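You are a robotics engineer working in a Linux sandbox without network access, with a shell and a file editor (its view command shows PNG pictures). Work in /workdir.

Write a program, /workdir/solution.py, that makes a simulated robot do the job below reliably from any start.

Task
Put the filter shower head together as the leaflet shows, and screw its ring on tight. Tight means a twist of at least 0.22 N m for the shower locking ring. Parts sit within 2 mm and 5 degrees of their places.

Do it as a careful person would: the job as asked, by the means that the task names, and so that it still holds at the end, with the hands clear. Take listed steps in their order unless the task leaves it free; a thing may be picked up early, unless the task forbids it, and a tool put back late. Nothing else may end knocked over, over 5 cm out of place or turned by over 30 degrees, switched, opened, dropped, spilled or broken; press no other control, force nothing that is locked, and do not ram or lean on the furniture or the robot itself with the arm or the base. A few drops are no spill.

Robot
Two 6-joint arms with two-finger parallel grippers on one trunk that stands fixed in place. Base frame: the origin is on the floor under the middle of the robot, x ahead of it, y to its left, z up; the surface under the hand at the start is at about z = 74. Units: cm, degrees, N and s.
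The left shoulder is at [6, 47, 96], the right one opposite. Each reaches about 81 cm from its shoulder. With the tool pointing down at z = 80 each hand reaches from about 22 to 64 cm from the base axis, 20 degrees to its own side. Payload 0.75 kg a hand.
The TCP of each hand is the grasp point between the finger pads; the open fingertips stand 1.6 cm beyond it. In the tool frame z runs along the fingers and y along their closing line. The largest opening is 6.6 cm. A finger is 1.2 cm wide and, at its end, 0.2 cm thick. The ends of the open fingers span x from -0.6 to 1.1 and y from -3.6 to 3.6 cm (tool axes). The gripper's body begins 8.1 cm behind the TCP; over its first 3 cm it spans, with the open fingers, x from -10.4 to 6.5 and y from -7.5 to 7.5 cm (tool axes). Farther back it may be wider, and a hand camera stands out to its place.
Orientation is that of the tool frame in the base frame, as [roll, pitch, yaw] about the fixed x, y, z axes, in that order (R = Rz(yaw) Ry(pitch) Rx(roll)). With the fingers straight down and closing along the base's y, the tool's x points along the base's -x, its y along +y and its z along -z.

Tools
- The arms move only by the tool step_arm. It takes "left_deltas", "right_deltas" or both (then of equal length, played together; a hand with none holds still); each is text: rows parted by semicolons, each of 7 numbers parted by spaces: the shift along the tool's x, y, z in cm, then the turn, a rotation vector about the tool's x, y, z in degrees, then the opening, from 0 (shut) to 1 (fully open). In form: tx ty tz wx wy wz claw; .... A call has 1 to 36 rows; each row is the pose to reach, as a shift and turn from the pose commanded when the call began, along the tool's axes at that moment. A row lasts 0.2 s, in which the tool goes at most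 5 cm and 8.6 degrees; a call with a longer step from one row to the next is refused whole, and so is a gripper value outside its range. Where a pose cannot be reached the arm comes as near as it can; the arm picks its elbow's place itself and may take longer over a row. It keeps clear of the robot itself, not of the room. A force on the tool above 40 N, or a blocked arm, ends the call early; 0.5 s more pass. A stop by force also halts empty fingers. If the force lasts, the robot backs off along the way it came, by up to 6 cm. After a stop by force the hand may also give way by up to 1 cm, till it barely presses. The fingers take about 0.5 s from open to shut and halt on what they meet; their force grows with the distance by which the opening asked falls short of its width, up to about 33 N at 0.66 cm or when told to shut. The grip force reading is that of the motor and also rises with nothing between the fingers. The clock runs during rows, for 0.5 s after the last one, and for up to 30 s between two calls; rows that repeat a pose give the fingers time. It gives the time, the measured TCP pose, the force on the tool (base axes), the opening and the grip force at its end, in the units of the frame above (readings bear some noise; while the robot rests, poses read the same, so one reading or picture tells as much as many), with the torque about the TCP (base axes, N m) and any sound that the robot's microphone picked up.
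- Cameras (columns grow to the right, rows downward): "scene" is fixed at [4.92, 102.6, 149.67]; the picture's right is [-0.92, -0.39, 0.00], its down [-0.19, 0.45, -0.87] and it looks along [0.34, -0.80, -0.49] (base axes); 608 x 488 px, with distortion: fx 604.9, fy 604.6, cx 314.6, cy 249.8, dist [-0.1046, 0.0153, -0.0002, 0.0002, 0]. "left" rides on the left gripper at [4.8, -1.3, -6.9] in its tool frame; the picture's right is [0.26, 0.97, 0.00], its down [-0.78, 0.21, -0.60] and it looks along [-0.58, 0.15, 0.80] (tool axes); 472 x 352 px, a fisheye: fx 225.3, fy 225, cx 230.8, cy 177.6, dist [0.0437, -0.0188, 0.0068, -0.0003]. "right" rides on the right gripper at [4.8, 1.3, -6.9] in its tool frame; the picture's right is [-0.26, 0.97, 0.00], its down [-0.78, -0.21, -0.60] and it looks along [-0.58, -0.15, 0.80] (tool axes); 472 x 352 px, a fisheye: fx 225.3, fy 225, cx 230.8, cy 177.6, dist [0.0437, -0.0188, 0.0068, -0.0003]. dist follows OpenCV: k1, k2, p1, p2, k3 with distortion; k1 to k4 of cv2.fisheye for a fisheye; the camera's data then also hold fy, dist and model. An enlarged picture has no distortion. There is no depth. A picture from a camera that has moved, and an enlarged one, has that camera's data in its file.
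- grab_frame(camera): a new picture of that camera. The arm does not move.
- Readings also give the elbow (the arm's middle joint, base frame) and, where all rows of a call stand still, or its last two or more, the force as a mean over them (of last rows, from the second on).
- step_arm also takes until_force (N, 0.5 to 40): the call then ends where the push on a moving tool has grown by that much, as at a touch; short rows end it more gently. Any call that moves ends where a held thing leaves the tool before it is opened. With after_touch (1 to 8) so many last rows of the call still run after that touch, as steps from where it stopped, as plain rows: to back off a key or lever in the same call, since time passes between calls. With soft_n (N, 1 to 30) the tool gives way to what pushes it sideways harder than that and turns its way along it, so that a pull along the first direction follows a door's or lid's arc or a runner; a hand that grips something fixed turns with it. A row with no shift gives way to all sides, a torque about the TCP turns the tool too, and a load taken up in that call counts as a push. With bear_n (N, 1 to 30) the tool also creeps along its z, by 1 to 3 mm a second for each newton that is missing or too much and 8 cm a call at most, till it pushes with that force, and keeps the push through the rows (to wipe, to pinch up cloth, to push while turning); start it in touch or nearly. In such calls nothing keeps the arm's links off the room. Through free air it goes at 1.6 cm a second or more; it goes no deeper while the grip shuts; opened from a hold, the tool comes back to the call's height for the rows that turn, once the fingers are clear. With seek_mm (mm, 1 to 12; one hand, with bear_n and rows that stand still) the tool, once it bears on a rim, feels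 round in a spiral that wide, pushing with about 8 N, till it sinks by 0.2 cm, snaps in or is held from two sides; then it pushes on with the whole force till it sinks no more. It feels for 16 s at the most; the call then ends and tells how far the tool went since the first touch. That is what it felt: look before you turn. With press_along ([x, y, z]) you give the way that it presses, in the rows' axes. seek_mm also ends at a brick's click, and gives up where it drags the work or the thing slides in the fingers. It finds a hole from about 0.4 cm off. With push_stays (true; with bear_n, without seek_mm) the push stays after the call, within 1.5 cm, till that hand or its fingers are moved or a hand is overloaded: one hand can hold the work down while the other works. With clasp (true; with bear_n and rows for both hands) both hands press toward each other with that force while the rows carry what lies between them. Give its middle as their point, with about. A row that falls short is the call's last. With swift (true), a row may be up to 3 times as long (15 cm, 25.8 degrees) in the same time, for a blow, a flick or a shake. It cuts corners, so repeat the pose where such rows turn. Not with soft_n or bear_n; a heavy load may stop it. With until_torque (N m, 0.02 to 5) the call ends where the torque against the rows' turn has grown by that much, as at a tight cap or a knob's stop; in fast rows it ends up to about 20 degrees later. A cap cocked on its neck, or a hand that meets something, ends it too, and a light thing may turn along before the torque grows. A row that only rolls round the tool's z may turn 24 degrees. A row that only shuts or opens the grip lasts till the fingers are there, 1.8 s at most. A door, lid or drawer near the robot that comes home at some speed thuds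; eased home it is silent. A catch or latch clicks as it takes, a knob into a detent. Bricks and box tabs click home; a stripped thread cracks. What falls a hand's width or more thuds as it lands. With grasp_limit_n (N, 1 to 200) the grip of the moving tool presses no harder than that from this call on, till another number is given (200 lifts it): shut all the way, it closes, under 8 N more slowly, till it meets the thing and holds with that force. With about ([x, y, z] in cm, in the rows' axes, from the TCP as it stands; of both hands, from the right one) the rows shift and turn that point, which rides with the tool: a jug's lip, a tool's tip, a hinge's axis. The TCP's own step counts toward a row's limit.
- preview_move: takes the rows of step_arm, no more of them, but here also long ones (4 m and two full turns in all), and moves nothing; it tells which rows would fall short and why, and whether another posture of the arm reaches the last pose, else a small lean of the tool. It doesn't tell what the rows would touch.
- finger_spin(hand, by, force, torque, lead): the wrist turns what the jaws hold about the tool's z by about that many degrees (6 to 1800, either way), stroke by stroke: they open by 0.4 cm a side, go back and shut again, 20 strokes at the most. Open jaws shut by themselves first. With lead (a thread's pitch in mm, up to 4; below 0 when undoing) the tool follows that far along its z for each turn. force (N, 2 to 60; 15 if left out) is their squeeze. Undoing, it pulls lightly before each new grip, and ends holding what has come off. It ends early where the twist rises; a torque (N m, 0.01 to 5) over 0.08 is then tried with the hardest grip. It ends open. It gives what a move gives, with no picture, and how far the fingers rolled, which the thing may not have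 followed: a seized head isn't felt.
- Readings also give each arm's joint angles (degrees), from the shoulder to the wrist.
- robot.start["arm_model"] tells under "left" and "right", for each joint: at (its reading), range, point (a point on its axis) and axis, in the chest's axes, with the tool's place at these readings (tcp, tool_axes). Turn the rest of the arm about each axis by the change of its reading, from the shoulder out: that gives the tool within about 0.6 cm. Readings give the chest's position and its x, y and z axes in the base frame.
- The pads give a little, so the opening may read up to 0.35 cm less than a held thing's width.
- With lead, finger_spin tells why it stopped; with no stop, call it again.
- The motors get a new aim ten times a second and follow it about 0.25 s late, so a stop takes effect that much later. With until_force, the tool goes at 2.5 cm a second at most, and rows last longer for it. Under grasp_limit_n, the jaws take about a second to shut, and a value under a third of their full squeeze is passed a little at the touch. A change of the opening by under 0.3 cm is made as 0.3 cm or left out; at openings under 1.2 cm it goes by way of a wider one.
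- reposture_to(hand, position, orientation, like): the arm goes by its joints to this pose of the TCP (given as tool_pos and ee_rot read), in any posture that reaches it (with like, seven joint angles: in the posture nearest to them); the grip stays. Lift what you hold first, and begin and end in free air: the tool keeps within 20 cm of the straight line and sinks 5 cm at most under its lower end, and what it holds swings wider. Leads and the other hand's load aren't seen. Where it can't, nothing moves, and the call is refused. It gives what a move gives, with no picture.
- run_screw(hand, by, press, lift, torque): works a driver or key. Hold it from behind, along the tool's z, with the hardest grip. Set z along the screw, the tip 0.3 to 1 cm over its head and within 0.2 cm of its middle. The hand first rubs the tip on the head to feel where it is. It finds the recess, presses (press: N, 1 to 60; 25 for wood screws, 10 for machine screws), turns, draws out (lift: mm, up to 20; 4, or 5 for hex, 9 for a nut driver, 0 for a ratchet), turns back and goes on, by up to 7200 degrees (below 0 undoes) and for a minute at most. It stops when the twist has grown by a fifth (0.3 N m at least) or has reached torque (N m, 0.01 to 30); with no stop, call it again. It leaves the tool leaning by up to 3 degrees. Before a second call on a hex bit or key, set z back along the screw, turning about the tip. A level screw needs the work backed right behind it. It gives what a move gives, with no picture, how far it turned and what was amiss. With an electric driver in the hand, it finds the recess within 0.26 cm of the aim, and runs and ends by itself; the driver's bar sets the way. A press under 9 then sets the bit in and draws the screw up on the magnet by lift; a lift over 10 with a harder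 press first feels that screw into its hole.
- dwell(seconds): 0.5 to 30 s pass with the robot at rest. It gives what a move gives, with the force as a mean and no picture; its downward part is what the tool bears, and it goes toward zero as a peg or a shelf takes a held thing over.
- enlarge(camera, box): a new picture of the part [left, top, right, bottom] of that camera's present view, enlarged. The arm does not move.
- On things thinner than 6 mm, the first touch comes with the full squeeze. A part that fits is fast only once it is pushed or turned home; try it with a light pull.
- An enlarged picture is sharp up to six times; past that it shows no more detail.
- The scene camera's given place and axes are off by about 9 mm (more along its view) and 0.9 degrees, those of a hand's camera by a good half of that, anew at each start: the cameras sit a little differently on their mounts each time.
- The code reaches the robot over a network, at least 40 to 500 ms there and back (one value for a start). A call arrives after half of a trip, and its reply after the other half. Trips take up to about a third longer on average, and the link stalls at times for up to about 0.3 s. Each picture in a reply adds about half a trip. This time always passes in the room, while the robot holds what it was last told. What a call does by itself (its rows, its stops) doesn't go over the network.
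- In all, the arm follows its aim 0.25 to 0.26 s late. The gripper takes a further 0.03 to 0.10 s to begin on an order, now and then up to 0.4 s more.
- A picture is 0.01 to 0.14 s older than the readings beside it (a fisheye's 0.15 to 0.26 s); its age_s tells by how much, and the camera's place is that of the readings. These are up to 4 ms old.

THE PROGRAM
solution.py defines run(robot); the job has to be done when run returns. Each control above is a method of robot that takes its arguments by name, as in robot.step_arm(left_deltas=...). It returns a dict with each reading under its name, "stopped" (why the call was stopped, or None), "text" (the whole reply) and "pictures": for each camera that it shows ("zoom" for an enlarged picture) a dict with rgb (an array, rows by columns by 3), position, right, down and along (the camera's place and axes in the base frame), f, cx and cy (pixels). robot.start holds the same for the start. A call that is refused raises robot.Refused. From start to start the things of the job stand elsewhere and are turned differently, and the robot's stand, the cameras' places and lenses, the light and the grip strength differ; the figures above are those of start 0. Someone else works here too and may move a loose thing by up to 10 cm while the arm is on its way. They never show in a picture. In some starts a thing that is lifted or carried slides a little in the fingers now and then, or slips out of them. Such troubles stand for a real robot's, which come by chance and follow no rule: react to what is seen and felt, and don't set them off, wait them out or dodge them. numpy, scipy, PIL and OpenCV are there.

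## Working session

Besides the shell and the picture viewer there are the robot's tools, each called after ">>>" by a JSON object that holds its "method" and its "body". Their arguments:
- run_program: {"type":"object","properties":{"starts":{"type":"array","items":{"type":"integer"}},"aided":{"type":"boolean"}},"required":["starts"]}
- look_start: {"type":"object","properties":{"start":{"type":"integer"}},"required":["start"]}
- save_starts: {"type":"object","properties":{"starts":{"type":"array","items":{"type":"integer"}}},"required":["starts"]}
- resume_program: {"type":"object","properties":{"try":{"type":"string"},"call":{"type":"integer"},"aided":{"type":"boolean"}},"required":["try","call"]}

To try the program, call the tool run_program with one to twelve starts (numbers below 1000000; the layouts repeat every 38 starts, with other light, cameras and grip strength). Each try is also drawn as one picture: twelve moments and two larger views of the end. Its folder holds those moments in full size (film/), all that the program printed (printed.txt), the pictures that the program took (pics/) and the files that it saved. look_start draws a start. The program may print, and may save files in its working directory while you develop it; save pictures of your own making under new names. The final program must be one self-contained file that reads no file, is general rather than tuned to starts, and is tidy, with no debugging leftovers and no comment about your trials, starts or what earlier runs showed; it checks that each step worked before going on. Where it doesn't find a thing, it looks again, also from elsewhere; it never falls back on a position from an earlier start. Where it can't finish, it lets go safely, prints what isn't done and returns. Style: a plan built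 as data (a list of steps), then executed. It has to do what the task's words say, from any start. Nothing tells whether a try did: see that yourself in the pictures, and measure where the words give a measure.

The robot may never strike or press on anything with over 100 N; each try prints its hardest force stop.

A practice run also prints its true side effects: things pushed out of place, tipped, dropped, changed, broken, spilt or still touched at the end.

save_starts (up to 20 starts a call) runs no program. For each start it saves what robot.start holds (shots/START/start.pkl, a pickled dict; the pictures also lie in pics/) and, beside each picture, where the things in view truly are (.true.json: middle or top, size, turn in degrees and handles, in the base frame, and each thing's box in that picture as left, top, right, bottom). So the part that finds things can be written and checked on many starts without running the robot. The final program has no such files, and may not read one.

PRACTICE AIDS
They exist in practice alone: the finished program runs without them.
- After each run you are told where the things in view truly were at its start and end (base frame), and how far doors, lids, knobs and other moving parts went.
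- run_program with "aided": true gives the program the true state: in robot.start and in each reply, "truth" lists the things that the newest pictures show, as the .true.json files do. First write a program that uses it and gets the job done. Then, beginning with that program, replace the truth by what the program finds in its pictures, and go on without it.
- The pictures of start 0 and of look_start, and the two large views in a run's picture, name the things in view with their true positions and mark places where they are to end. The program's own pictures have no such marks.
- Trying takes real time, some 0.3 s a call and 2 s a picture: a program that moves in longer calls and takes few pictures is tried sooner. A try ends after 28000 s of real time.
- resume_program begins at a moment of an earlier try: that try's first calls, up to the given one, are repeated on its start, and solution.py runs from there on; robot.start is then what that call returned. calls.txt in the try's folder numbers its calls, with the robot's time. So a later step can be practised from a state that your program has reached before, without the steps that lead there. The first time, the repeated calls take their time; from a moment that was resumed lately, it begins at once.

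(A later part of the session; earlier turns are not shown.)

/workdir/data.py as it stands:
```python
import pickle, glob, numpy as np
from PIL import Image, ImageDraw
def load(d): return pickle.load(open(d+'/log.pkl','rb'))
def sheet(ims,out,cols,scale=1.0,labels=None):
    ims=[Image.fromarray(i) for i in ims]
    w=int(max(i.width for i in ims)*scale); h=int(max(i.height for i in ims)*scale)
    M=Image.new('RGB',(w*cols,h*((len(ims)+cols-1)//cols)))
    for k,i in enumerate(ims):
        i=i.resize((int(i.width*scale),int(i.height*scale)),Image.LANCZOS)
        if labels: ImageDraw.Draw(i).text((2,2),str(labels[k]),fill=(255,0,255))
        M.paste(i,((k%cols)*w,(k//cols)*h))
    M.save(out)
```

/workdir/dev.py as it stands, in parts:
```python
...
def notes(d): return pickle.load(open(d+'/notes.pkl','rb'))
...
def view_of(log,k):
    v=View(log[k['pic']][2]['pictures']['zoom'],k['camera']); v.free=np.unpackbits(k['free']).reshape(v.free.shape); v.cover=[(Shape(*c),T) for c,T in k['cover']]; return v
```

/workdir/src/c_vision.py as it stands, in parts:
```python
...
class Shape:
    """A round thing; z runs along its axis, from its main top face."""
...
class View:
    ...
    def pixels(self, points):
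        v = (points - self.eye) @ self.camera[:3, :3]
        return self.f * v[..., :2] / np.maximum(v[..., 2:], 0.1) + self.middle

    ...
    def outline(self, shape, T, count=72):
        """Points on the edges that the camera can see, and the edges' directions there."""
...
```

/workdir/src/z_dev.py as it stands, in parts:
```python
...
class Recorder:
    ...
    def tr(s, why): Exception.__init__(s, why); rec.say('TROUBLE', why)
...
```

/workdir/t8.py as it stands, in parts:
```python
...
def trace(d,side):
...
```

```bash
cd /workdir; cat > tr.sh <<'E'
#!/bin/bash
# tr.sh run lo hi pattern
awk -v a=$2 -v b=$3 '$1>=a && $1<=b' runs/$1/trace.txt | grep -E "${4:-.}" | cut -c1-${5:-150}
E
chmod +x tr.sh; for s in 2 18; do echo == $s; awk '/ALIGN/{l=$0;n++; if(n==3)print; next} /OPENED|SEAT|TROUBLE|RING|ROLL/{print; n=0} /TRUTH/{print $3,$7,$8,$9,$10,$11,$12}' runs/019_start$s/trace.txt | cut -c1-170 | grep -v "TRUTH 1"; done | head -150
```

```text
== 2
 41   65.8 OPENED bo[35.4, 5.7]/0/79.8/-89 st[35.6, -1.9]/0/77.7/-69
 45   70.5 SEAT strainer True
TRUTH -2.1]/0/77.7/-69 fi[51.0, 7.8]/0/78.4/-169 se[32.1, -20.7]/0/76.0/95 pl[31.7,
 64  103.7 OPENED bo[35.3, 5.6]/0/79.8/-89 fi[35.4, -2.1]/0/79.5/173
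 68  108.4 SEAT filter True
TRUTH -2.0]/0/77.7/-69 fi[35.4, -2.0]/0/79.5/173 se[32.1, -20.7]/0/76.0/95 pl[31.7,
 87  139.5 ALIGN seal [-0.17  0.13  0.52] 1.03 bo[35.3, 5.6]/0/79.8/-89 se[35.4, -1.8]/5/81.0/106
 89  141.7 OPENED bo[35.3, 5.6]/0/79.8/-89 se[35.4, -1.9]/5/80.6/107
 93  146.0 SEAT seal False
TRUTH -2.0]/0/77.7/-69 fi[35.4, -2.0]/0/79.5/173 se[35.4, -1.9]/5/80.6/107 pl[31.7,
 93  146.0 TROUBLE the seal is not seated
111  171.6 ALIGN seal [-0.08 -0.04  0.23] 1.17 bo[35.3, 5.6]/0/79.8/-89 se[35.2, -2.0]/4/80.6/104
113  173.7 OPENED bo[35.3, 5.6]/0/79.8/-89 se[35.4, -2.0]/0/80.1/104
117  178.1 SEAT seal True
TRUTH -2.0]/0/77.7/-69 fi[35.4, -2.1]/0/79.5/173 se[35.4, -2.0]/0/80.1/104 pl[31.7,
136  205.4 ALIGN seal [-0.04  0.03  0.13] 0.16 bo[35.3, 5.7]/0/79.8/-89 se[35.4, -1.9]/4/80.6/102
138  207.5 OPENED bo[35.3, 5.7]/0/79.8/-89 se[35.4, -1.9]/0/80.1/103
142  211.7 SEAT seal True
TRUTH -2.0]/0/77.7/-69 fi[35.4, -2.0]/0/79.5/173 se[35.4, -1.9]/0/80.1/103 pl[31.7,
162  240.5 ALIGN seal [-0.04 -0.07  0.22] 0.72 bo[35.2, 5.6]/0/79.8/-90 se[35.2, -2.0]/4/80.6/103
164  242.5 OPENED bo[35.2, 5.6]/0/79.8/-90 se[35.3, -2.0]/0/80.1/103
168  246.8 SEAT seal True
TRUTH -2.1]/0/77.7/-70 fi[35.3, -2.1]/0/79.5/172 se[35.3, -2.0]/0/80.1/103 pl[31.7,
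183  272.6 ALIGN plate [-0.01 -0.06  0.94] 4.36 bo[35.3, 5.6]/2/79.9/-90 pl[35.4, -2.0]/6/82.0/24
183  272.6 TROUBLE the plate catches on an edge
192  286.2 ALIGN plate [ 0.   -0.03  0.82] 0.87 bo[35.2, 5.6]/0/79.8/-90 pl[35.3, -2.0]/1/81.7/70
194  288.3 OPENED bo[35.3, 5.6]/0/79.8/-90 pl[35.4, -1.9]/0/81.5/70
198  292.7 SEAT plate True
TRUTH -2.0]/0/77.7/-70 fi[35.3, -2.1]/0/79.5/172 se[35.3, -2.0]/0/80.1/102 pl[35.4,
213  315.5 ALIGN plate [ 0.03 -0.03  0.55] 2.13 bo[35.3, 5.6]/1/79.9/-90 pl[35.4, -1.9]/3/81.8/43
215  317.6 OPENED bo[35.3, 5.6]/0/79.8/-90 pl[35.3, -1.9]/0/81.5/43
219  322.0 SEAT plate True
TRUTH -2.0]/0/77.7/-70 fi[35.3, -2.1]/0/79.5/172 se[35.3, -2.0]/0/80.1/102 pl[35.3,
234  345.0 ALIGN plate [ 0.11 -0.09  1.18] 2.59 bo[35.3, 5.6]/1/79.9/-90 pl[35.3, -2.0]/5/81.9/3
234  345.0 TROUBLE the plate catches on an edge
256  382.9 OPENED bo[36.2, 3.1]/0/79.8/-121
280  416.0 ALIGN plate [-0.03 -0.1   0.77] 2.01 bo[36.2, 3.1]/0/79.8/-121 pl[32.3, -3.4]/3/81.8/29
282  418.0 OPENED bo[36.2, 3.1]/0/79.8/-121 pl[32.4, -3.4]/0/81.5/31
286  422.5 SEAT plate True
TRUTH -3.4]/0/77.7/-100 fi[32.3, -3.4]/0/79.5/142 se[32.3, -3.4]/0/80.1/70 pl[32.4,
304  449.4 ALIGN ring [ 0.04 -0.03  1.66] 0.65 bo[36.2, 3.1]/0/79.8/-121 ri[32.3, -3.4]/0/81.3/-80
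306  451.4 OPENED bo[36.2, 3.1]/0/79.8/-121 ri[32.3, -3.4]/0/81.3/-80
310  455.7 SEAT ring True
TRUTH -3.4]/0/77.7/-100 fi[32.3, -3.4]/0/79.5/142 se[32.3, -3.4]/0/80.1/70 pl[32.4,
326  478.8 ALIGN ring [ 0.03 -0.04  1.66] 0.54 bo[35.8, 2.6]/0/79.8/-121 ri[31.9, -4.0]/0/81.3/-73
328  480.8 OPENED bo[35.8, 2.6]/0/79.8/-121 ri[31.9, -4.0]/0/81.3/-73
332  485.1 SEAT ring True
TRUTH -3.9]/0/77.7/-99 fi[32.0, -4.0]/0/79.5/143 se[31.9, -3.9]/0/80.1/71 pl[32.0,
348  508.1 ALIGN ring [0.07 0.05 1.66] 1.42 bo[35.4, 2.0]/0/79.8/-121 ri[31.6, -4.5]/0/81.3/-73
350  510.2 OPENED bo[35.4, 2.0]/0/79.8/-121 ri[31.6, -4.5]/0/81.3/-73
354  514.5 SEAT ring True
TRUTH -4.4]/0/77.7/-101 fi[31.6, -4.4]/0/79.5/141 se[31.5, -4.5]/0/80.1/70 pl[31.5,
366  543.3 RING [31.21 -4.36 81.29] 0.92 in hand [-0.29 -0.39  3.53] bo[35.6, 1.9]/0/79.8/-122 ri[31.6, -4.6]/0/81.3/-75
372  558.8 ROLL 285.0 None 141.4 [ 0.06 -0.3   0.08] 5.66 [1.5, -1.3, 5.9]
378  572.5 RING [31.31 -4.53 81.24] 0.96 in hand [0.01 0.32 4.68] bo[35.6, 1.7]/0/79.8/-122 ri[31.6, -4.7]/0/81.2/3
383  586.7 ROLL 285.0 None 142.2 [-0.19  0.1   0.11] 5.81 [3.0, 2.8, 4.7]
389  600.4 RING [31.33 -4.61 81.06] 0.56 in hand [0.04 0.1  4.79] bo[35.6, 1.7]/0/79.8/-121 ri[31.6, -4.8]/0/81.0/80
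394  614.9 ROLL 285.0 None 142.6 [-0.21  0.02  0.08] 5.61 [1.6, -1.3, 9.5]
400  629.0 RING [31.37 -4.64 80.92] 0.44 in hand [-0.14  0.07  4.71] bo[35.6, 1.7]/0/79.8/-121 ri[31.7, -4.8]/0/80.8/155
405  642.8 ROLL 285.0 stopped in row 32 (right hand): the torque grew by the amount asked; the commanded pose is now the measured one 105.5 [ 0.15 -0.09 -0.35] 5.63 [-0.9
406  642.8 RING [31.27 -4.69 80.75] 0.4 in hand [-0.01  0.01  0.11] bo[35.6, 1.6]/0/79.8/-120 ri[31.7, -5.0]/0/80.7/-78
408  645.6 ROLL 1 None 105.1 [ 0.   -0.16 -0.1 ] 5.6 [-1.0, -1.1, 0.3]
409  646.9 ROLL 1 None 105.2 [-0.06 -0.16  0.13] 5.6 [0.8, 0.2, -0.5]
410  648.1 ROLL 1 None 105.3 [-0.01 -0.15  0.26] 5.6 [-0.3, 0.1, -0.6]
411  649.5 ROLL 1 None 106.0 [ 0.04 -0.22  0.38] 5.6 [-1.4, -0.1, -0.2]
412  650.7 ROLL 1 None 106.6 [-0.01 -0.05  0.59] 5.6 [1.7, 3.3, -0.8]
== 18
 29   43.7 OPENED bo[31.4, 7.7]/0/79.8/-77
 49   75.5 TROUBLE the strainer does not go in
 60   90.6 OPENED bo[31.4, 7.7]/0/79.8/-78 st[33.0, 0.2]/0/77.7/116
 64   94.8 SEAT strainer True
TRUTH 0.2]/0/77.7/116 fi[49.2, -10.7]/0/78.4/122 se[52.6, -19.2]/0/76.0/143 pl[38.3,
 86  129.2 TROUBLE the filter does not go in
 97  145.6 OPENED bo[31.5, 7.7]/0/79.8/-78 fi[33.1, 0.3]/0/79.5/142
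101  149.8 SEAT filter True
TRUTH 0.3]/0/77.7/116 fi[33.1, 0.3]/0/79.5/142 se[52.6, -19.2]/0/76.0/143 pl[38.3,
120  178.9 ALIGN seal [-0.05 -0.13  0.31] 1.16 bo[31.5, 7.7]/0/79.8/-78 se[32.9, 0.4]/5/80.7/175
122  180.8 OPENED bo[31.5, 7.7]/0/79.8/-78 se[32.9, 0.4]/7/80.8/175
126  184.8 SEAT seal False
TRUTH 0.3]/0/77.7/116 fi[33.1, 0.3]/0/79.5/142 se[32.9, 0.4]/7/80.8/175 pl[38.3,
126  184.8 TROUBLE the seal is not seated
144  210.2 ALIGN seal [ 0.04 -0.1   0.31] 1.3 bo[31.4, 7.6]/0/79.8/-78 se[32.8, 0.2]/4/80.7/170
146  212.1 OPENED bo[31.4, 7.6]/0/79.8/-78 se[32.8, 0.2]/7/80.7/170
150  216.1 SEAT seal False
TRUTH 0.2]/0/77.7/116 fi[33.0, 0.2]/0/79.5/142 se[32.8, 0.2]/7/80.7/170 pl[38.3,
150  216.1 TROUBLE the seal is not seated
169  242.7 ALIGN seal [ 0.03 -0.08  0.4 ] 1.18 bo[31.4, 7.5]/0/79.8/-78 se[32.8, 0.1]/4/80.6/165
171  244.6 OPENED bo[31.4, 7.5]/0/79.8/-78 se[32.9, 0.0]/0/80.1/165
175  248.7 SEAT seal True
TRUTH 0.0]/0/77.7/117 fi[32.9, 0.0]/0/79.5/143 se[32.9, 0.0]/0/80.1/165 pl[38.3,
195  276.4 ALIGN seal [-0.09 -0.22  0.45] 1.11 bo[31.4, 7.4]/0/79.8/-78 se[32.7, 0.2]/4/80.7/154
197  278.4 OPENED bo[31.4, 7.4]/0/79.8/-78 se[32.8, 0.2]/7/80.8/154
201  282.4 SEAT seal False
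TRUTH 0.0]/0/77.7/117 fi[32.9, 0.0]/0/79.5/143 se[32.8, 0.2]/7/80.8/154 pl[38.3,
201  282.4 TROUBLE the seal is not seated
223  311.9 ALIGN seal [ 0.11 -0.2   0.56] 1.54 bo[31.4, 7.4]/0/79.8/-78 se[32.6, 0.1]/5/80.7/142
225  313.8 OPENED bo[31.4, 7.4]/0/79.8/-78 se[32.7, 0.1]/7/80.8/142
229  317.9 SEAT seal False
TRUTH 0.0]/0/77.7/117 fi[32.9, 0.0]/0/79.5/143 se[32.7, 0.1]/7/80.8/142 pl[38.3,
229  317.9 TROUBLE the seal is not seated
255  352.2 ALIGN seal [ 0.03 -0.03  0.35] 0.75 bo[31.4, 7.4]/0/79.8/-78 se[32.8, 0.0]/4/80.5/135
257  354.2 OPENED bo[31.4, 7.4]/0/79.8/-78 se[32.9, 0.0]/0/80.1/135
261  358.6 SEAT seal True
TRUTH 0.0]/0/77.7/117 fi[32.9, 0.0]/0/79.5/143 se[32.9, 0.0]/0/80.1/135 pl[38.3,
278  381.9 ALIGN seal [ 0.01 -0.06  0.38] 0.43 bo[31.4, 7.4]/0/79.8/-79 se[32.7, -0.1]/4/80.7/123
280  383.8 OPENED bo[31.4, 7.4]/0/79.8/-79 se[32.8, -0.1]/0/80.1/124
284  387.8 SEAT seal True
TRUTH -0.1]/0/77.7/116 fi[32.8, -0.1]/0/79.5/142 se[32.8, -0.1]/0/80.1/124 pl[38.3,
300  414.2 ALIGN plate [-0.01 -0.02  0.65] 6.16 bo[31.5, 7.4]/3/80.1/-79 pl[33.1, 0.0]/6/82.1/-138
300  414.2 TROUBLE the plate catches on an edge
312  431.1 ALIGN plate [-0.02 -0.03  0.83] 0.24 bo[31.4, 7.4]/0/79.8/-79 pl[32.8, 0.0]/1/81.7/-85
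314  433.0 OPENED bo[31.4, 7.4]/0/79.8/-79 pl[32.9, 0.0]/0/81.5/-85
318  437.0 SEAT plate True
TRUTH -0.1]/0/77.7/116 fi[32.8, -0.1]/0/79.5/142 se[32.9, 0.0]/0/80.1/125 pl[32.9,
337  464.4 ALIGN plate [-0.14  0.08  1.82] 1.04 bo[31.4, 7.4]/0/79.8/-79 pl[33.0, 0.0]/9/82.4/-134
337  464.4 TROUBLE the plate catches on an edge
348  478.5 ALIGN plate [-0.24  0.1   1.23] 5.93 bo[31.4, 7.4]/0/79.8/-79 pl[32.9, 0.2]/7/82.3/-134
348  478.5 TROUBLE the plate catches on an edge
362  500.2 ALIGN plate [0.03 0.02 1.04] 0.61 bo[31.4, 7.4]/0/79.8/-79 pl[32.9, -0.1]/8/82.3/-25
362  500.2 TROUBLE the plate catches on an edge
384  536.9 OPENED bo[31.5, 8.0]/0/79.8/-78
415  581.4 ALIGN plate [-0.06 -0.    1.83] 0.72 bo[31.5, 8.0]/0/79.8/-78 pl[33.0, 0.6]/9/82.8/55
415  581.4 TROUBLE the plate catches on an edge
427  597.6 ALIGN plate [-0.13 -0.19  1.41] 10.45 bo[31.5, 8.0]/0/79.8/-78 pl[32.9, 0.8]/0/82.0/-10
427  597.6 TROUBLE the plate catches on an edge
437  615.4 ALIGN plate [-0.01 -0.02  1.31] 7.38 bo[31.5, 8.0]/0/79.8/-78 pl[33.1, 0.5]/8/82.2/-75
437  615.4 TROUBLE the plate catches on an edge
```

```bash
cd /workdir; cat > big.py <<'E'
from dev import *
import sys
# big.py run pic pic ... : large crops round the fitted thing
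d='runs/'+sys.argv[1]; st,log=load(d); N=notes(d); ims=[]; lab=[]
for p in map(int,sys.argv[2:]):
    ks=[k for i,kind,k in N if kind=='fit' and k['pic']==p]; k=ks[0]; v=view_of(log,k); size=640; T=k['T']
    c=v.pixels(T[:3,3]); h=3.7*v.f/((T[:3,3]-v.eye)@v.camera[:3,2]); s=size/2/h; M=np.array([[s,0,size/2-s*c[0]],[0,s,size/2-s*c[1]]])
    im=cv2.warpAffine(v.rgb,M,(size,size),flags=cv2.INTER_CUBIC)
    for k,col in zip(ks,[(0,255,255),(0,255,0),(255,255,0)]):
        v=view_of(log,k)
        for u in v.pixels(v.outline(Shape(*k['shape']),k['T'],60)[0])*s+M[:,2]: cv2.circle(im,(int(u[0]*16),int(u[1]*16)),18,col,-1,cv2.LINE_AA,4)
    ims.append(im); lab.append(str(p)+' '+' '.join('%s %.2f'%(k['name'],k['q']) for k in ks))
sheet(ims,'pics/m.png',2 if len(ims)<5 else 3,1 if len(ims)<5 else .8,lab)
E
./tr.sh 019_start18 102 126 | cut -c1-170; python3 big.py 019_start18 105 114 120 126
```

```text
102  153.5       move r [ 50.9 -16.8  85. ] miss [-0.02 -0.31 -0.29] q [34. 45. 60. -2. 73.  2.] 
103  153.5    fit seal 0.8 [ 51.79 -18.68  76.  ] [-2.  -0.2] moved [0.03 0.06 0.13]
103  153.5 choose seal right (30, 0)
104  156.0       move r [ 50.8 -16.7  80.6] miss [0.04 0.05 0.05] q [35. 47. 67. -3. 64.  2.] 
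105  156.0    fit seal 0.74 [ 51.83 -18.71  76.09] [-0.4 -0.1] moved [ 0.04 -0.03  0.09]
105  156.0    calib right [-0.23 -0.43  0.39  2.41  1.22  2.11] [ 51.85 -18.72  76.05] [-0.3 -0.1]
106  157.7       move r [ 51.  -16.8  79.7] miss [ 0.07 -0.08  0.05] q [34. 49. 64. -2. 66.  1.] 
107  159.8       move r [ 51.  -16.8  77.2] miss [0.04 0.07 0.07] q [34. 51. 65. -3. 62.  1.] 
108  162.0    grip right 0.0 -> 0.7 20.6
109  163.6       move r [ 50.8 -16.6  79.4] miss [-0.03  0.09  0.43] q [34. 50. 64. -3. 66.  1.] [-0.8, 1.3, -7.3]
110  167.2       move r [30.1  1.6 85.7] miss [0.03 0.29 0.15] q [64. 44. 61. -3. 73. -4.] 
111  167.2    fit seal 0.73 [31.94  0.02 84.29] [-3.5  1.6] moved [-0.15 -0.13 -0.36]
111  167.2    held seal [ 0.34 -2.24  1.25] [0.2 3.4]
111  167.2    fit stack 0.58 [32.13  0.46 79.76] [0.1 0. ] moved [ 0.02  0.03 -0.03]
111  167.2 ALIGN seal [0.46 0.15 4.53] 3.9 bo[31.5, 7.7]/0/79.8/-78 se[32.7, -0.2]/1/84.8/175
112  169.2       move r [30.3  1.7 84.7] miss [-0.21 -0.12 -0.06] q [62. 46. 58.  1. 74. -5.] 
113  169.2    fit seal 0.72 [32.33  0.58 83.44] [-0.1 -0. ] moved [-0.01  0.    0.01]
113  169.2    held seal [ 0.34 -2.23  1.24] [0.3 3.2]
113  169.2    fit stack 0.64 [32.18  0.49 79.75] [0. 0.] moved [ 0.05  0.02 -0.01]
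113  169.2 ALIGN seal [-0.17  0.06  3.69] 0.11 bo[31.5, 7.7]/0/79.8/-78 se[33.1, 0.3]/4/84.1/174
114  171.8       move r [30.4  1.7 82.3] miss [ 0.01  0.08 -0.13] q [62. 48. 61.  1. 71. -6.] 
115  173.0       move r [30.4  1.7 82.4] miss [0.09 0.05 0.31] q [62. 48. 61.  1. 70. -6.] 
116  174.2       move r [30.4  1.7 82.1] miss [-0.01  0.12 -0.01] q [62. 48. 61.  1. 70. -6.] 
117  175.4       move r [30.4  1.7 82.1] miss [ 0.01 -0.13  0.04] q [63. 48. 61.  1. 70. -6.] 
118  176.7       move r [30.4  1.7 82.1] miss [ 0.02  0.   -0.01] q [63. 48. 61.  1. 71. -6.] 
119  178.9       move r [30.4  1.7 81.3] miss [ 0.06 -0.13 -0.18] q [63. 49. 61.  1. 70. -6.] [-5.1, -12.7, 3.8]
120  178.9    fit seal 0.71 [32.09  0.61 80.14] [ 0.6 -1. ] moved [-0.02 -0.    0.06]
120  178.9    held seal [ 0.35 -2.21  1.18] [0.9 2.4]
120  178.9    fit stack 0.58 [32.17  0.5  79.82] [0.2 0.2] moved [-0.01  0.02  0.07]
120  178.9 ALIGN seal [-0.05 -0.13  0.31] 1.16 bo[31.5, 7.7]/0/79.8/-78 se[32.9, 0.4]/5/80.7/175
121  180.8    grip right 2.18 -> 2.17 0.0
122  180.8 OPENED bo[31.5, 7.7]/0/79.8/-78 se[32.9, 0.4]/7/80.8/175
123  182.2       move r [30.3  1.9 84.4] miss [ 0.01 -0.1   0.21] q [63. 47. 59.  1. 73. -6.] [0.7, 0.1, -7.2]
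124  183.4       move r [30.3  2.  87. ] miss [-0.05 -0.11  0.17] q [63. 45. 57.  1. 77. -5.] 
125  184.8       move r [32.2  0.5 86.8] miss [-0.02  0.11  0.07] q [61. 44. 59. -2. 76. -2.] 
126  184.8    fit seal 0.74 [31.98  0.53 80.3 ] [ 4.5 -4.8] moved [-0.19  0.03  0.18]
126  184.8 SEAT seal False
126  184.8 TRUTH bo[31.5, 7.7]/0/79.8/-78 st[33.1, 0.3]/0/77.7/116 fi[33.1, 0.3]/0/79.5/142 se[32.9, 0.4]/7/80.8/175 pl[38.3, -28.2]/0/75.8/-117 ri[35
126  184.8 TROUBLE the seal is not seatedTraceback (most recent call last):
  File "/workdir/big.py", line 6, in <module>
    ks=[k for i,kind,k in N if kind=='fit' and k['pic']==p]; k=ks[0]; v=view_of(log,k); size=640; T=k['T']
                                                               ~~^^^
IndexError: list index out of range
```

View /workdir/pics/m.png

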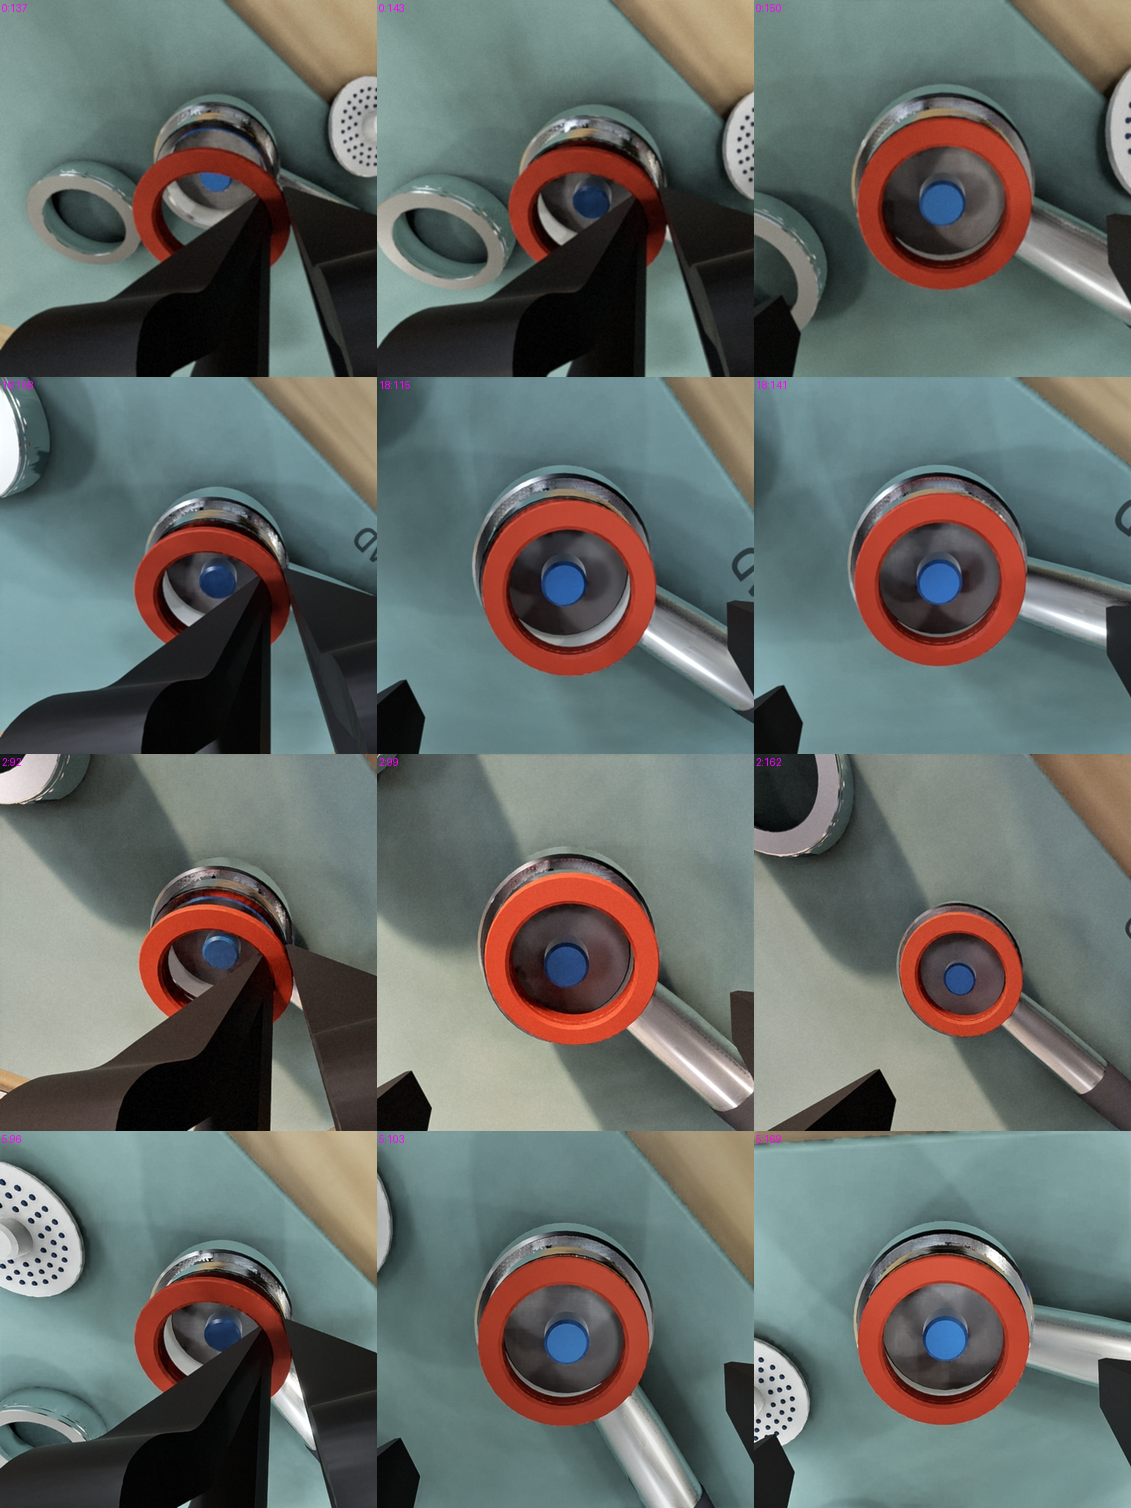

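```bash
cd /workdir; python3 big.py 019_start18 105 113 120 126
```

```text
(no output)
```

View /workdir/pics/m.png

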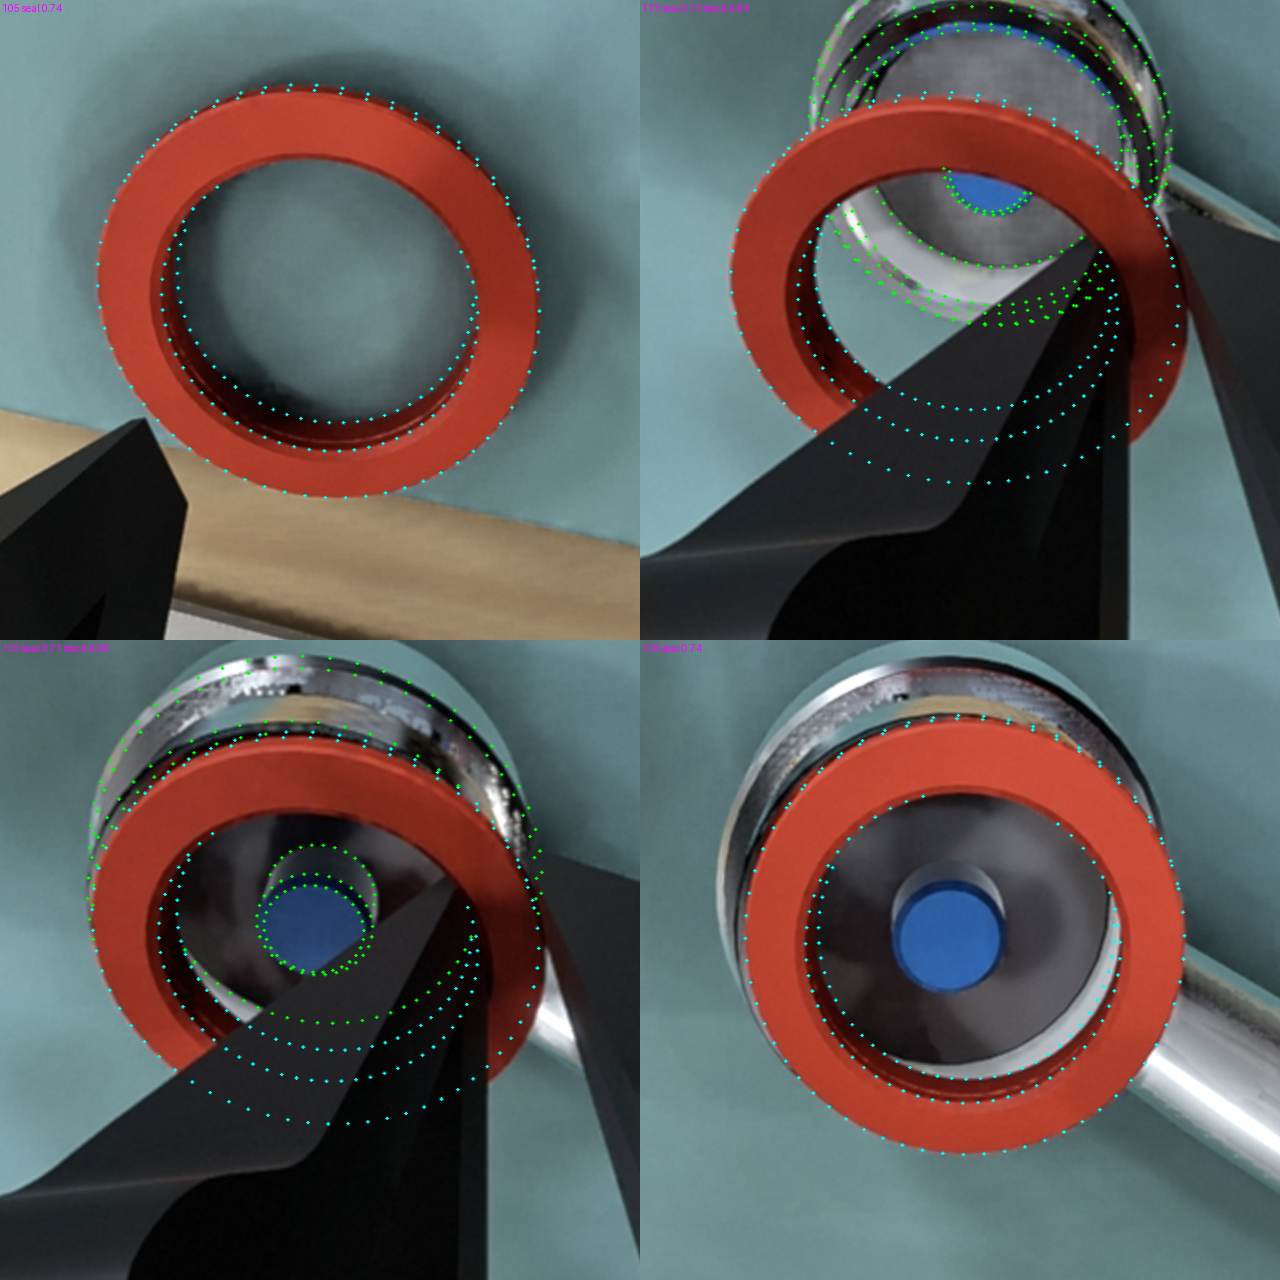

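```bash
cd /workdir; ls; wc -l src/*; cat src/a_geom.py src/b_arm.py
```

```text
big.py
data.py
dev.py
ed.py
exp_base.py
fits.pkl
fits2.pkl
kin0.py
lay.py
mk.py
mont.py
pics
rp.py
runs
shots
shw.py
solution.py
src
start0
t1.py
t10.py
t11.py
t12.py
t13.py
t14.py
t15.py
t16.py
t17.py
t18.py
t19.py
t2.py
t20.py
t21.py
t3.py
t4.py
t5.py
t6.py
t7.py
t8.py
t9.py
tr.sh
vis0.py
x1.py
x2.py
x3.py
x4.py
x5.py
x6.py
xs1.py
xs2.py
xs3.py
xs4.py
   92 src/a_geom.py
  200 src/b_arm.py
  331 src/c_vision.py
  266 src/d_plan.py
  441 src/e_job.py
  115 src/z_dev.py
 1445 total
"""Put the filter shower head together and screw its locking ring on tight.

Units are cm, degrees, N and s.  A pose is a 4x4 matrix in the base frame.
"""
from copy import copy
from dataclasses import dataclass
from itertools import product

import cv2
import numpy as np
from scipy.optimize import least_squares
from scipy.spatial.transform import Rotation


class Trouble(Exception):
    """A step did not work out."""


# ---------------------------------------------------------------- geometry

UP = np.array([0.0, 0.0, 1.0])
norm = np.linalg.norm
inv = np.linalg.inv


def unit(v):
    return v / norm(v, axis=-1, keepdims=True)


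def pose(place=(0, 0, 0), axes=np.eye(3)):
    T = np.eye(4)
    T[:3, :3], T[:3, 3] = axes, place
    return T


def shift(x=0.0, y=0.0, z=0.0):
    return pose((x, y, z))


def turn(axis, degrees):
    i, j = {"x": (1, 2), "y": (2, 0), "z": (0, 1)}[axis]
    T = np.eye(4)
    T[i, i] = T[j, j] = np.cos(np.radians(degrees))
    T[j, i] = np.sin(np.radians(degrees))
    T[i, j] = -T[j, i]
    return T


def twist(step):
    """The pose for a shift and a rotation vector."""
    return pose(step[:3], Rotation.from_rotvec(step[3:], degrees=True).as_matrix())


def step_between(A, B):
    """Shift and rotation vector that lead from A to B, in A's axes."""
    D = inv(A) @ B
    return np.r_[D[:3, 3], Rotation.from_matrix(D[:3, :3]).as_rotvec(degrees=True)]


def stood(T, axis=UP):
    """T turned about its origin, the short way, till its z lies along axis."""
    across = np.cross(T[:3, 2], axis)
    spin = across * angle(T[:3, 2], axis) / max(norm(across), 1e-9)
    return pose(T[:3, 3], Rotation.from_rotvec(spin, degrees=True).as_matrix() @ T[:3, :3])


def angle(a, b):
    return np.degrees(np.arccos(np.clip(unit(a) @ unit(b), -1, 1)))


def apply(T, points):
    return np.asarray(points) @ T[:3, :3].T + T[:3, 3]


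def apart(A, B):
    """Level distance between two poses."""
    return norm(A[:2, 3] - B[:2, 3])


def backed(tool, by):
    return tool @ shift(z=-by)


def raised(T, by):
    return shift(z=by) @ T


def cheapest(options):
    """Of tuples that begin with a cost, the one with the least."""
    return min(options, key=lambda option: option[0])


# -------------------------------------------------------------------- arms

SHOULDER = {"left": np.array([6.0, 47.0, 96.0]), "right": np.array([6.0, -47.0, 96.0])}
UPPER_ARM, FOREARM, HAND, ELBOW_SET = 30.594, 30.0, 20.0, 11.31
FULL_OPENING = 6.6
SAG = np.array([0.03, 0.5, 0.0, 0.25, 0.0, -0.18])
PLAY = np.array([0.15, 1.1, 0.38, 0.15, 0.21, 0.18])
FINGERS_DOWN = turn("y", 180)


def forward(side, q):
    """Tool pose for base, shoulder, elbow, forearm roll, wrist pitch and spin."""
    return (shift(*SHOULDER[side]) @ turn("z", q[0]) @ turn("y", q[1] + ELBOW_SET)
            @ shift(z=UPPER_ARM) @ turn("y", q[2] - ELBOW_SET) @ shift(z=FOREARM)
            @ turn("z", q[3]) @ turn("y", q[4]) @ turn("z", q[5]) @ shift(z=HAND))


def inverse(side, T):
    wrist = T[:3, 3] - HAND * T[:3, 2] - SHOULDER[side]
    span = min(norm(wrist), UPPER_ARM + FOREARM - 1e-3)
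    base = np.degrees(np.arctan2(wrist[1], wrist[0]))
    slope = np.degrees(np.arctan2(norm(wrist[:2]), wrist[2]))
    rise, fall = (np.degrees(np.arccos((a * a + span * span - b * b) / (2 * a * span)))
                  for a, b in ((UPPER_ARM, FOREARM), (FOREARM, UPPER_ARM)))
    W = (turn("z", base) @ turn("y", slope + fall)).T[:3, :3] @ T[:3, :3]
    wrist_joints = np.arctan2(W[1, 2], W[0, 2]), np.arccos(W[2, 2]), np.arctan2(W[2, 1], -W[2, 0])
    return np.r_[base, slope - rise - ELBOW_SET, rise + fall + ELBOW_SET, np.degrees(wrist_joints)]


def camera_pose(picture):
    U, _, V = np.linalg.svd(np.array([picture[k] for k in ("right", "down", "along")]).T)
    return pose(picture["position"], U @ V)


class Arm:
    """One arm with its camera; takes and gives poses freed of the readings' errors."""

    def __init__(self, robot, side):
        self.robot, self.side = robot, side
        self.error = np.zeros(6)
        self.sightings = []
        self.play = PLAY.copy()
        self.claw = 1.0
        self.read(robot.start)
        self.way = np.zeros(6)
        self.command = self.joints - SAG
        self.lens = robot.start["pictures"][side]
        self.mount = inv(self.pose) @ camera_pose(self.lens)

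    def read(self, reply):
        axes = Rotation.from_euler("xyz", reply[self.side + "_ee_rot"], degrees=True).as_matrix()
        self.joints = inverse(self.side, pose(reply[self.side + "_tool_pos"], axes))
        self.opening = reply[self.side + "_opening"]
        self.torque = np.array(reply[self.side + "_torque"])

    def lose_command(self):
        self.way = np.zeros(6)
        self.command = self.joints

    @property
    def pose(self):
        return forward(self.side, self.joints + self.error)

    def solve(self, T):
        return inverse(self.side, T) - self.error

    def strain(self, T):
        """Degrees by which a pose lies outside the joints' comfortable ranges."""
        q = self.solve(T)
        low, high = (-90, -40, 36, -80, 12, -165), (90, 68, 150, 80, 122, 165)
        beyond = max(0, norm(T[:3, 3] - HAND * T[:3, 2] - SHOULDER[self.side]) - 60)
        return np.maximum(np.maximum(low - q, q - high), 0).sum() + 10 * beyond

    def reach(self, points):
        return norm(np.asarray(points)[..., :2] - SHOULDER[self.side][:2], axis=-1)

    def calibrate(self, seen, height, place=(np.nan, np.nan)):
        """Learn the joints' zero errors from a thing that is known to stand level; gives its pose anew."""
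        self.sightings.append((self.joints, inv(self.pose) @ seen, np.r_[place, height]))

        def misfit(error):
            out = [error / 2.0]
            for joints, in_tool, known in self.sightings:
                T = forward(self.side, joints + error) @ in_tool
                out += [np.degrees(T[:2, 2]) / 0.6, np.nan_to_num(T[:3, 3] - known) / 0.25]
            return np.concatenate(out)

        self.error = least_squares(misfit, self.error, loss="soft_l1", f_scale=2).x
        return self.pose @ self.sightings[-1][1]

    def path(self, targets, pace):
        """Joint readings along straight lines through the targets."""
        here, out = self.joints, []
        for target in targets:
            there = self.solve(target)
            A, B = forward(self.side, here), forward(self.side, there)
            rows = max(norm(B[:3, 3] - A[:3, 3]) / pace, abs(there[5] - here[5]) / 7.5,
                       norm(step_between(A, B)[3:]) / 7.5, 1)
            for s in np.linspace(0, 1, int(np.ceil(rows)) + 1)[1:]:
                T = forward(self.side, here + s * (there - here))
                T[:3, 3] = A[:3, 3] + s * (B[:3, 3] - A[:3, 3])
                out.append(inverse(self.side, T))
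            here = there
        return out

    def send(self, commands, **options):
        """Play joint commands as rows of step_arm."""
        poses = [forward(self.side, self.command)]
        for q in commands:
            A = poses[-1]
            step = step_between(A, forward(self.side, q))
            parts = int(max(norm(step[:3]) / 4.9, norm(step[3:]) / 8.4)) + 1
            poses += [A @ twist(step * (i + 1) / parts) for i in range(parts)]
        for first in range(0, len(poses) - 1, 36):
            rows = [np.r_[step_between(poses[first], T), self.claw] for T in poses[first + 1:first + 37]]
            text = ";".join(" ".join(f"{value:.3f}" for value in row) for row in rows)
            reply = self.robot.step_arm(**{self.side + "_deltas": text}, **options)
            self.read(reply)
            if reply["stopped"]:
                self.lose_command()
                return reply["stopped"]
        self.command = commands[-1]
        return None

    def move(self, *targets, pace=3.5, rest=2, opening=None, free=True):
        """Go through the targets, leading each joint by its friction; gives the shortfall."""
        if opening is not None:
            self.claw = opening / FULL_OPENING
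        start = last = self.joints
        commands = []
        for q in self.path(targets, pace):
            moving = abs(q - last) > 0.04
            self.way = np.where(moving, np.sign(q - last), self.way)
            last = np.where(moving, q, last)
            commands.append(last - SAG + self.way * self.play)
        stopped = self.send(commands + commands[-1:] * rest)
        if stopped:
            raise Trouble(f"the {self.side} arm was stopped: {stopped}")
        if free:
            if abs(last - start).max() < 3:
                self.play = np.clip(self.play + 0.25 * self.way * (last - self.joints), 0.8 * PLAY, 1.2 * PLAY)
            self.command = self.joints - SAG + self.way * self.play
        return targets[-1][:3, 3] - self.pose[:3, 3]

    def settle(self, target, within, **options):
        """Come to rest at the target; the light wrist joints make up the last sideways error."""
        miss = self.move(target, rest=3, **options)
        for _ in range(5):
            wrist = backed(self.pose, HAND)
            rise = -miss @ wrist[:3, 2] / wrist[2, 2]
            if abs(rise) > 0.25 or norm(miss[:2]) > 0.45:
                self.move(target, rest=3)
            elif norm(miss[:2]) > within:
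                self.move(stood(wrist, unit(target[:3, 3] + rise * UP - wrist[:3, 3])) @ shift(z=HAND))
            else:
                break
            miss = target[:3, 3] - self.pose[:3, 3]
        return miss

    def roll(self, degrees, rows, **options):
        """Turn the wrist alone; gives why it was stopped, if it was."""
        commands = [self.command + (0, 0, 0, 0, 0, a) for a in np.linspace(0, degrees, rows + 1)[1:]]
        return self.send(commands + commands[-1:], **options)

    def grip(self, opening, **options):
        self.claw = opening / FULL_OPENING
        self.send([self.command] * 3, **options)
        return self.opening

    def box_around(self, point, radius):
        """The part of the fisheye picture that shows a ball around a point."""
        v = apply(inv(self.pose @ self.mount), point)
        off = np.radians(angle(v, UP))
        bend = 1 + self.lens["dist"] @ off ** np.array([2, 4, 6, 8])
        middle = self.lens["f"] * off * bend * unit(v[:2]) + (self.lens["cx"], self.lens["cy"])
        half = min(self.lens["f"] * radius / norm(v), 150)
        size = np.array(self.lens["rgb"].shape[1::-1])
        middle = np.clip(middle, half, size - half)
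        return [int(c) for c in np.r_[middle - half, middle + half]]

    def look(self, box):
        picture = self.robot.enlarge(camera=self.side, box=box)["pictures"]["zoom"]
        return View(picture, self.pose @ self.mount)

    def view(self, point, radius):
        return self.look(self.box_around(point, radius)).mask_fingers(self.pose, self.opening)

    def wide_view(self):
        return self.look([50, 0, 420, 240]).mask_fingers(self.pose, self.opening)

    def calibrate_camera(self):
        """Learn from the open fingers where the camera sits; tells whether they showed well."""
        view = self.look([110, 50, 350, 230])
        view.camera = self.mount
        tool, score = find_fingers(view, self.opening)
        if score > 0.8:
            self.mount = inv(tool) @ self.mount
        return score > 0.8
```

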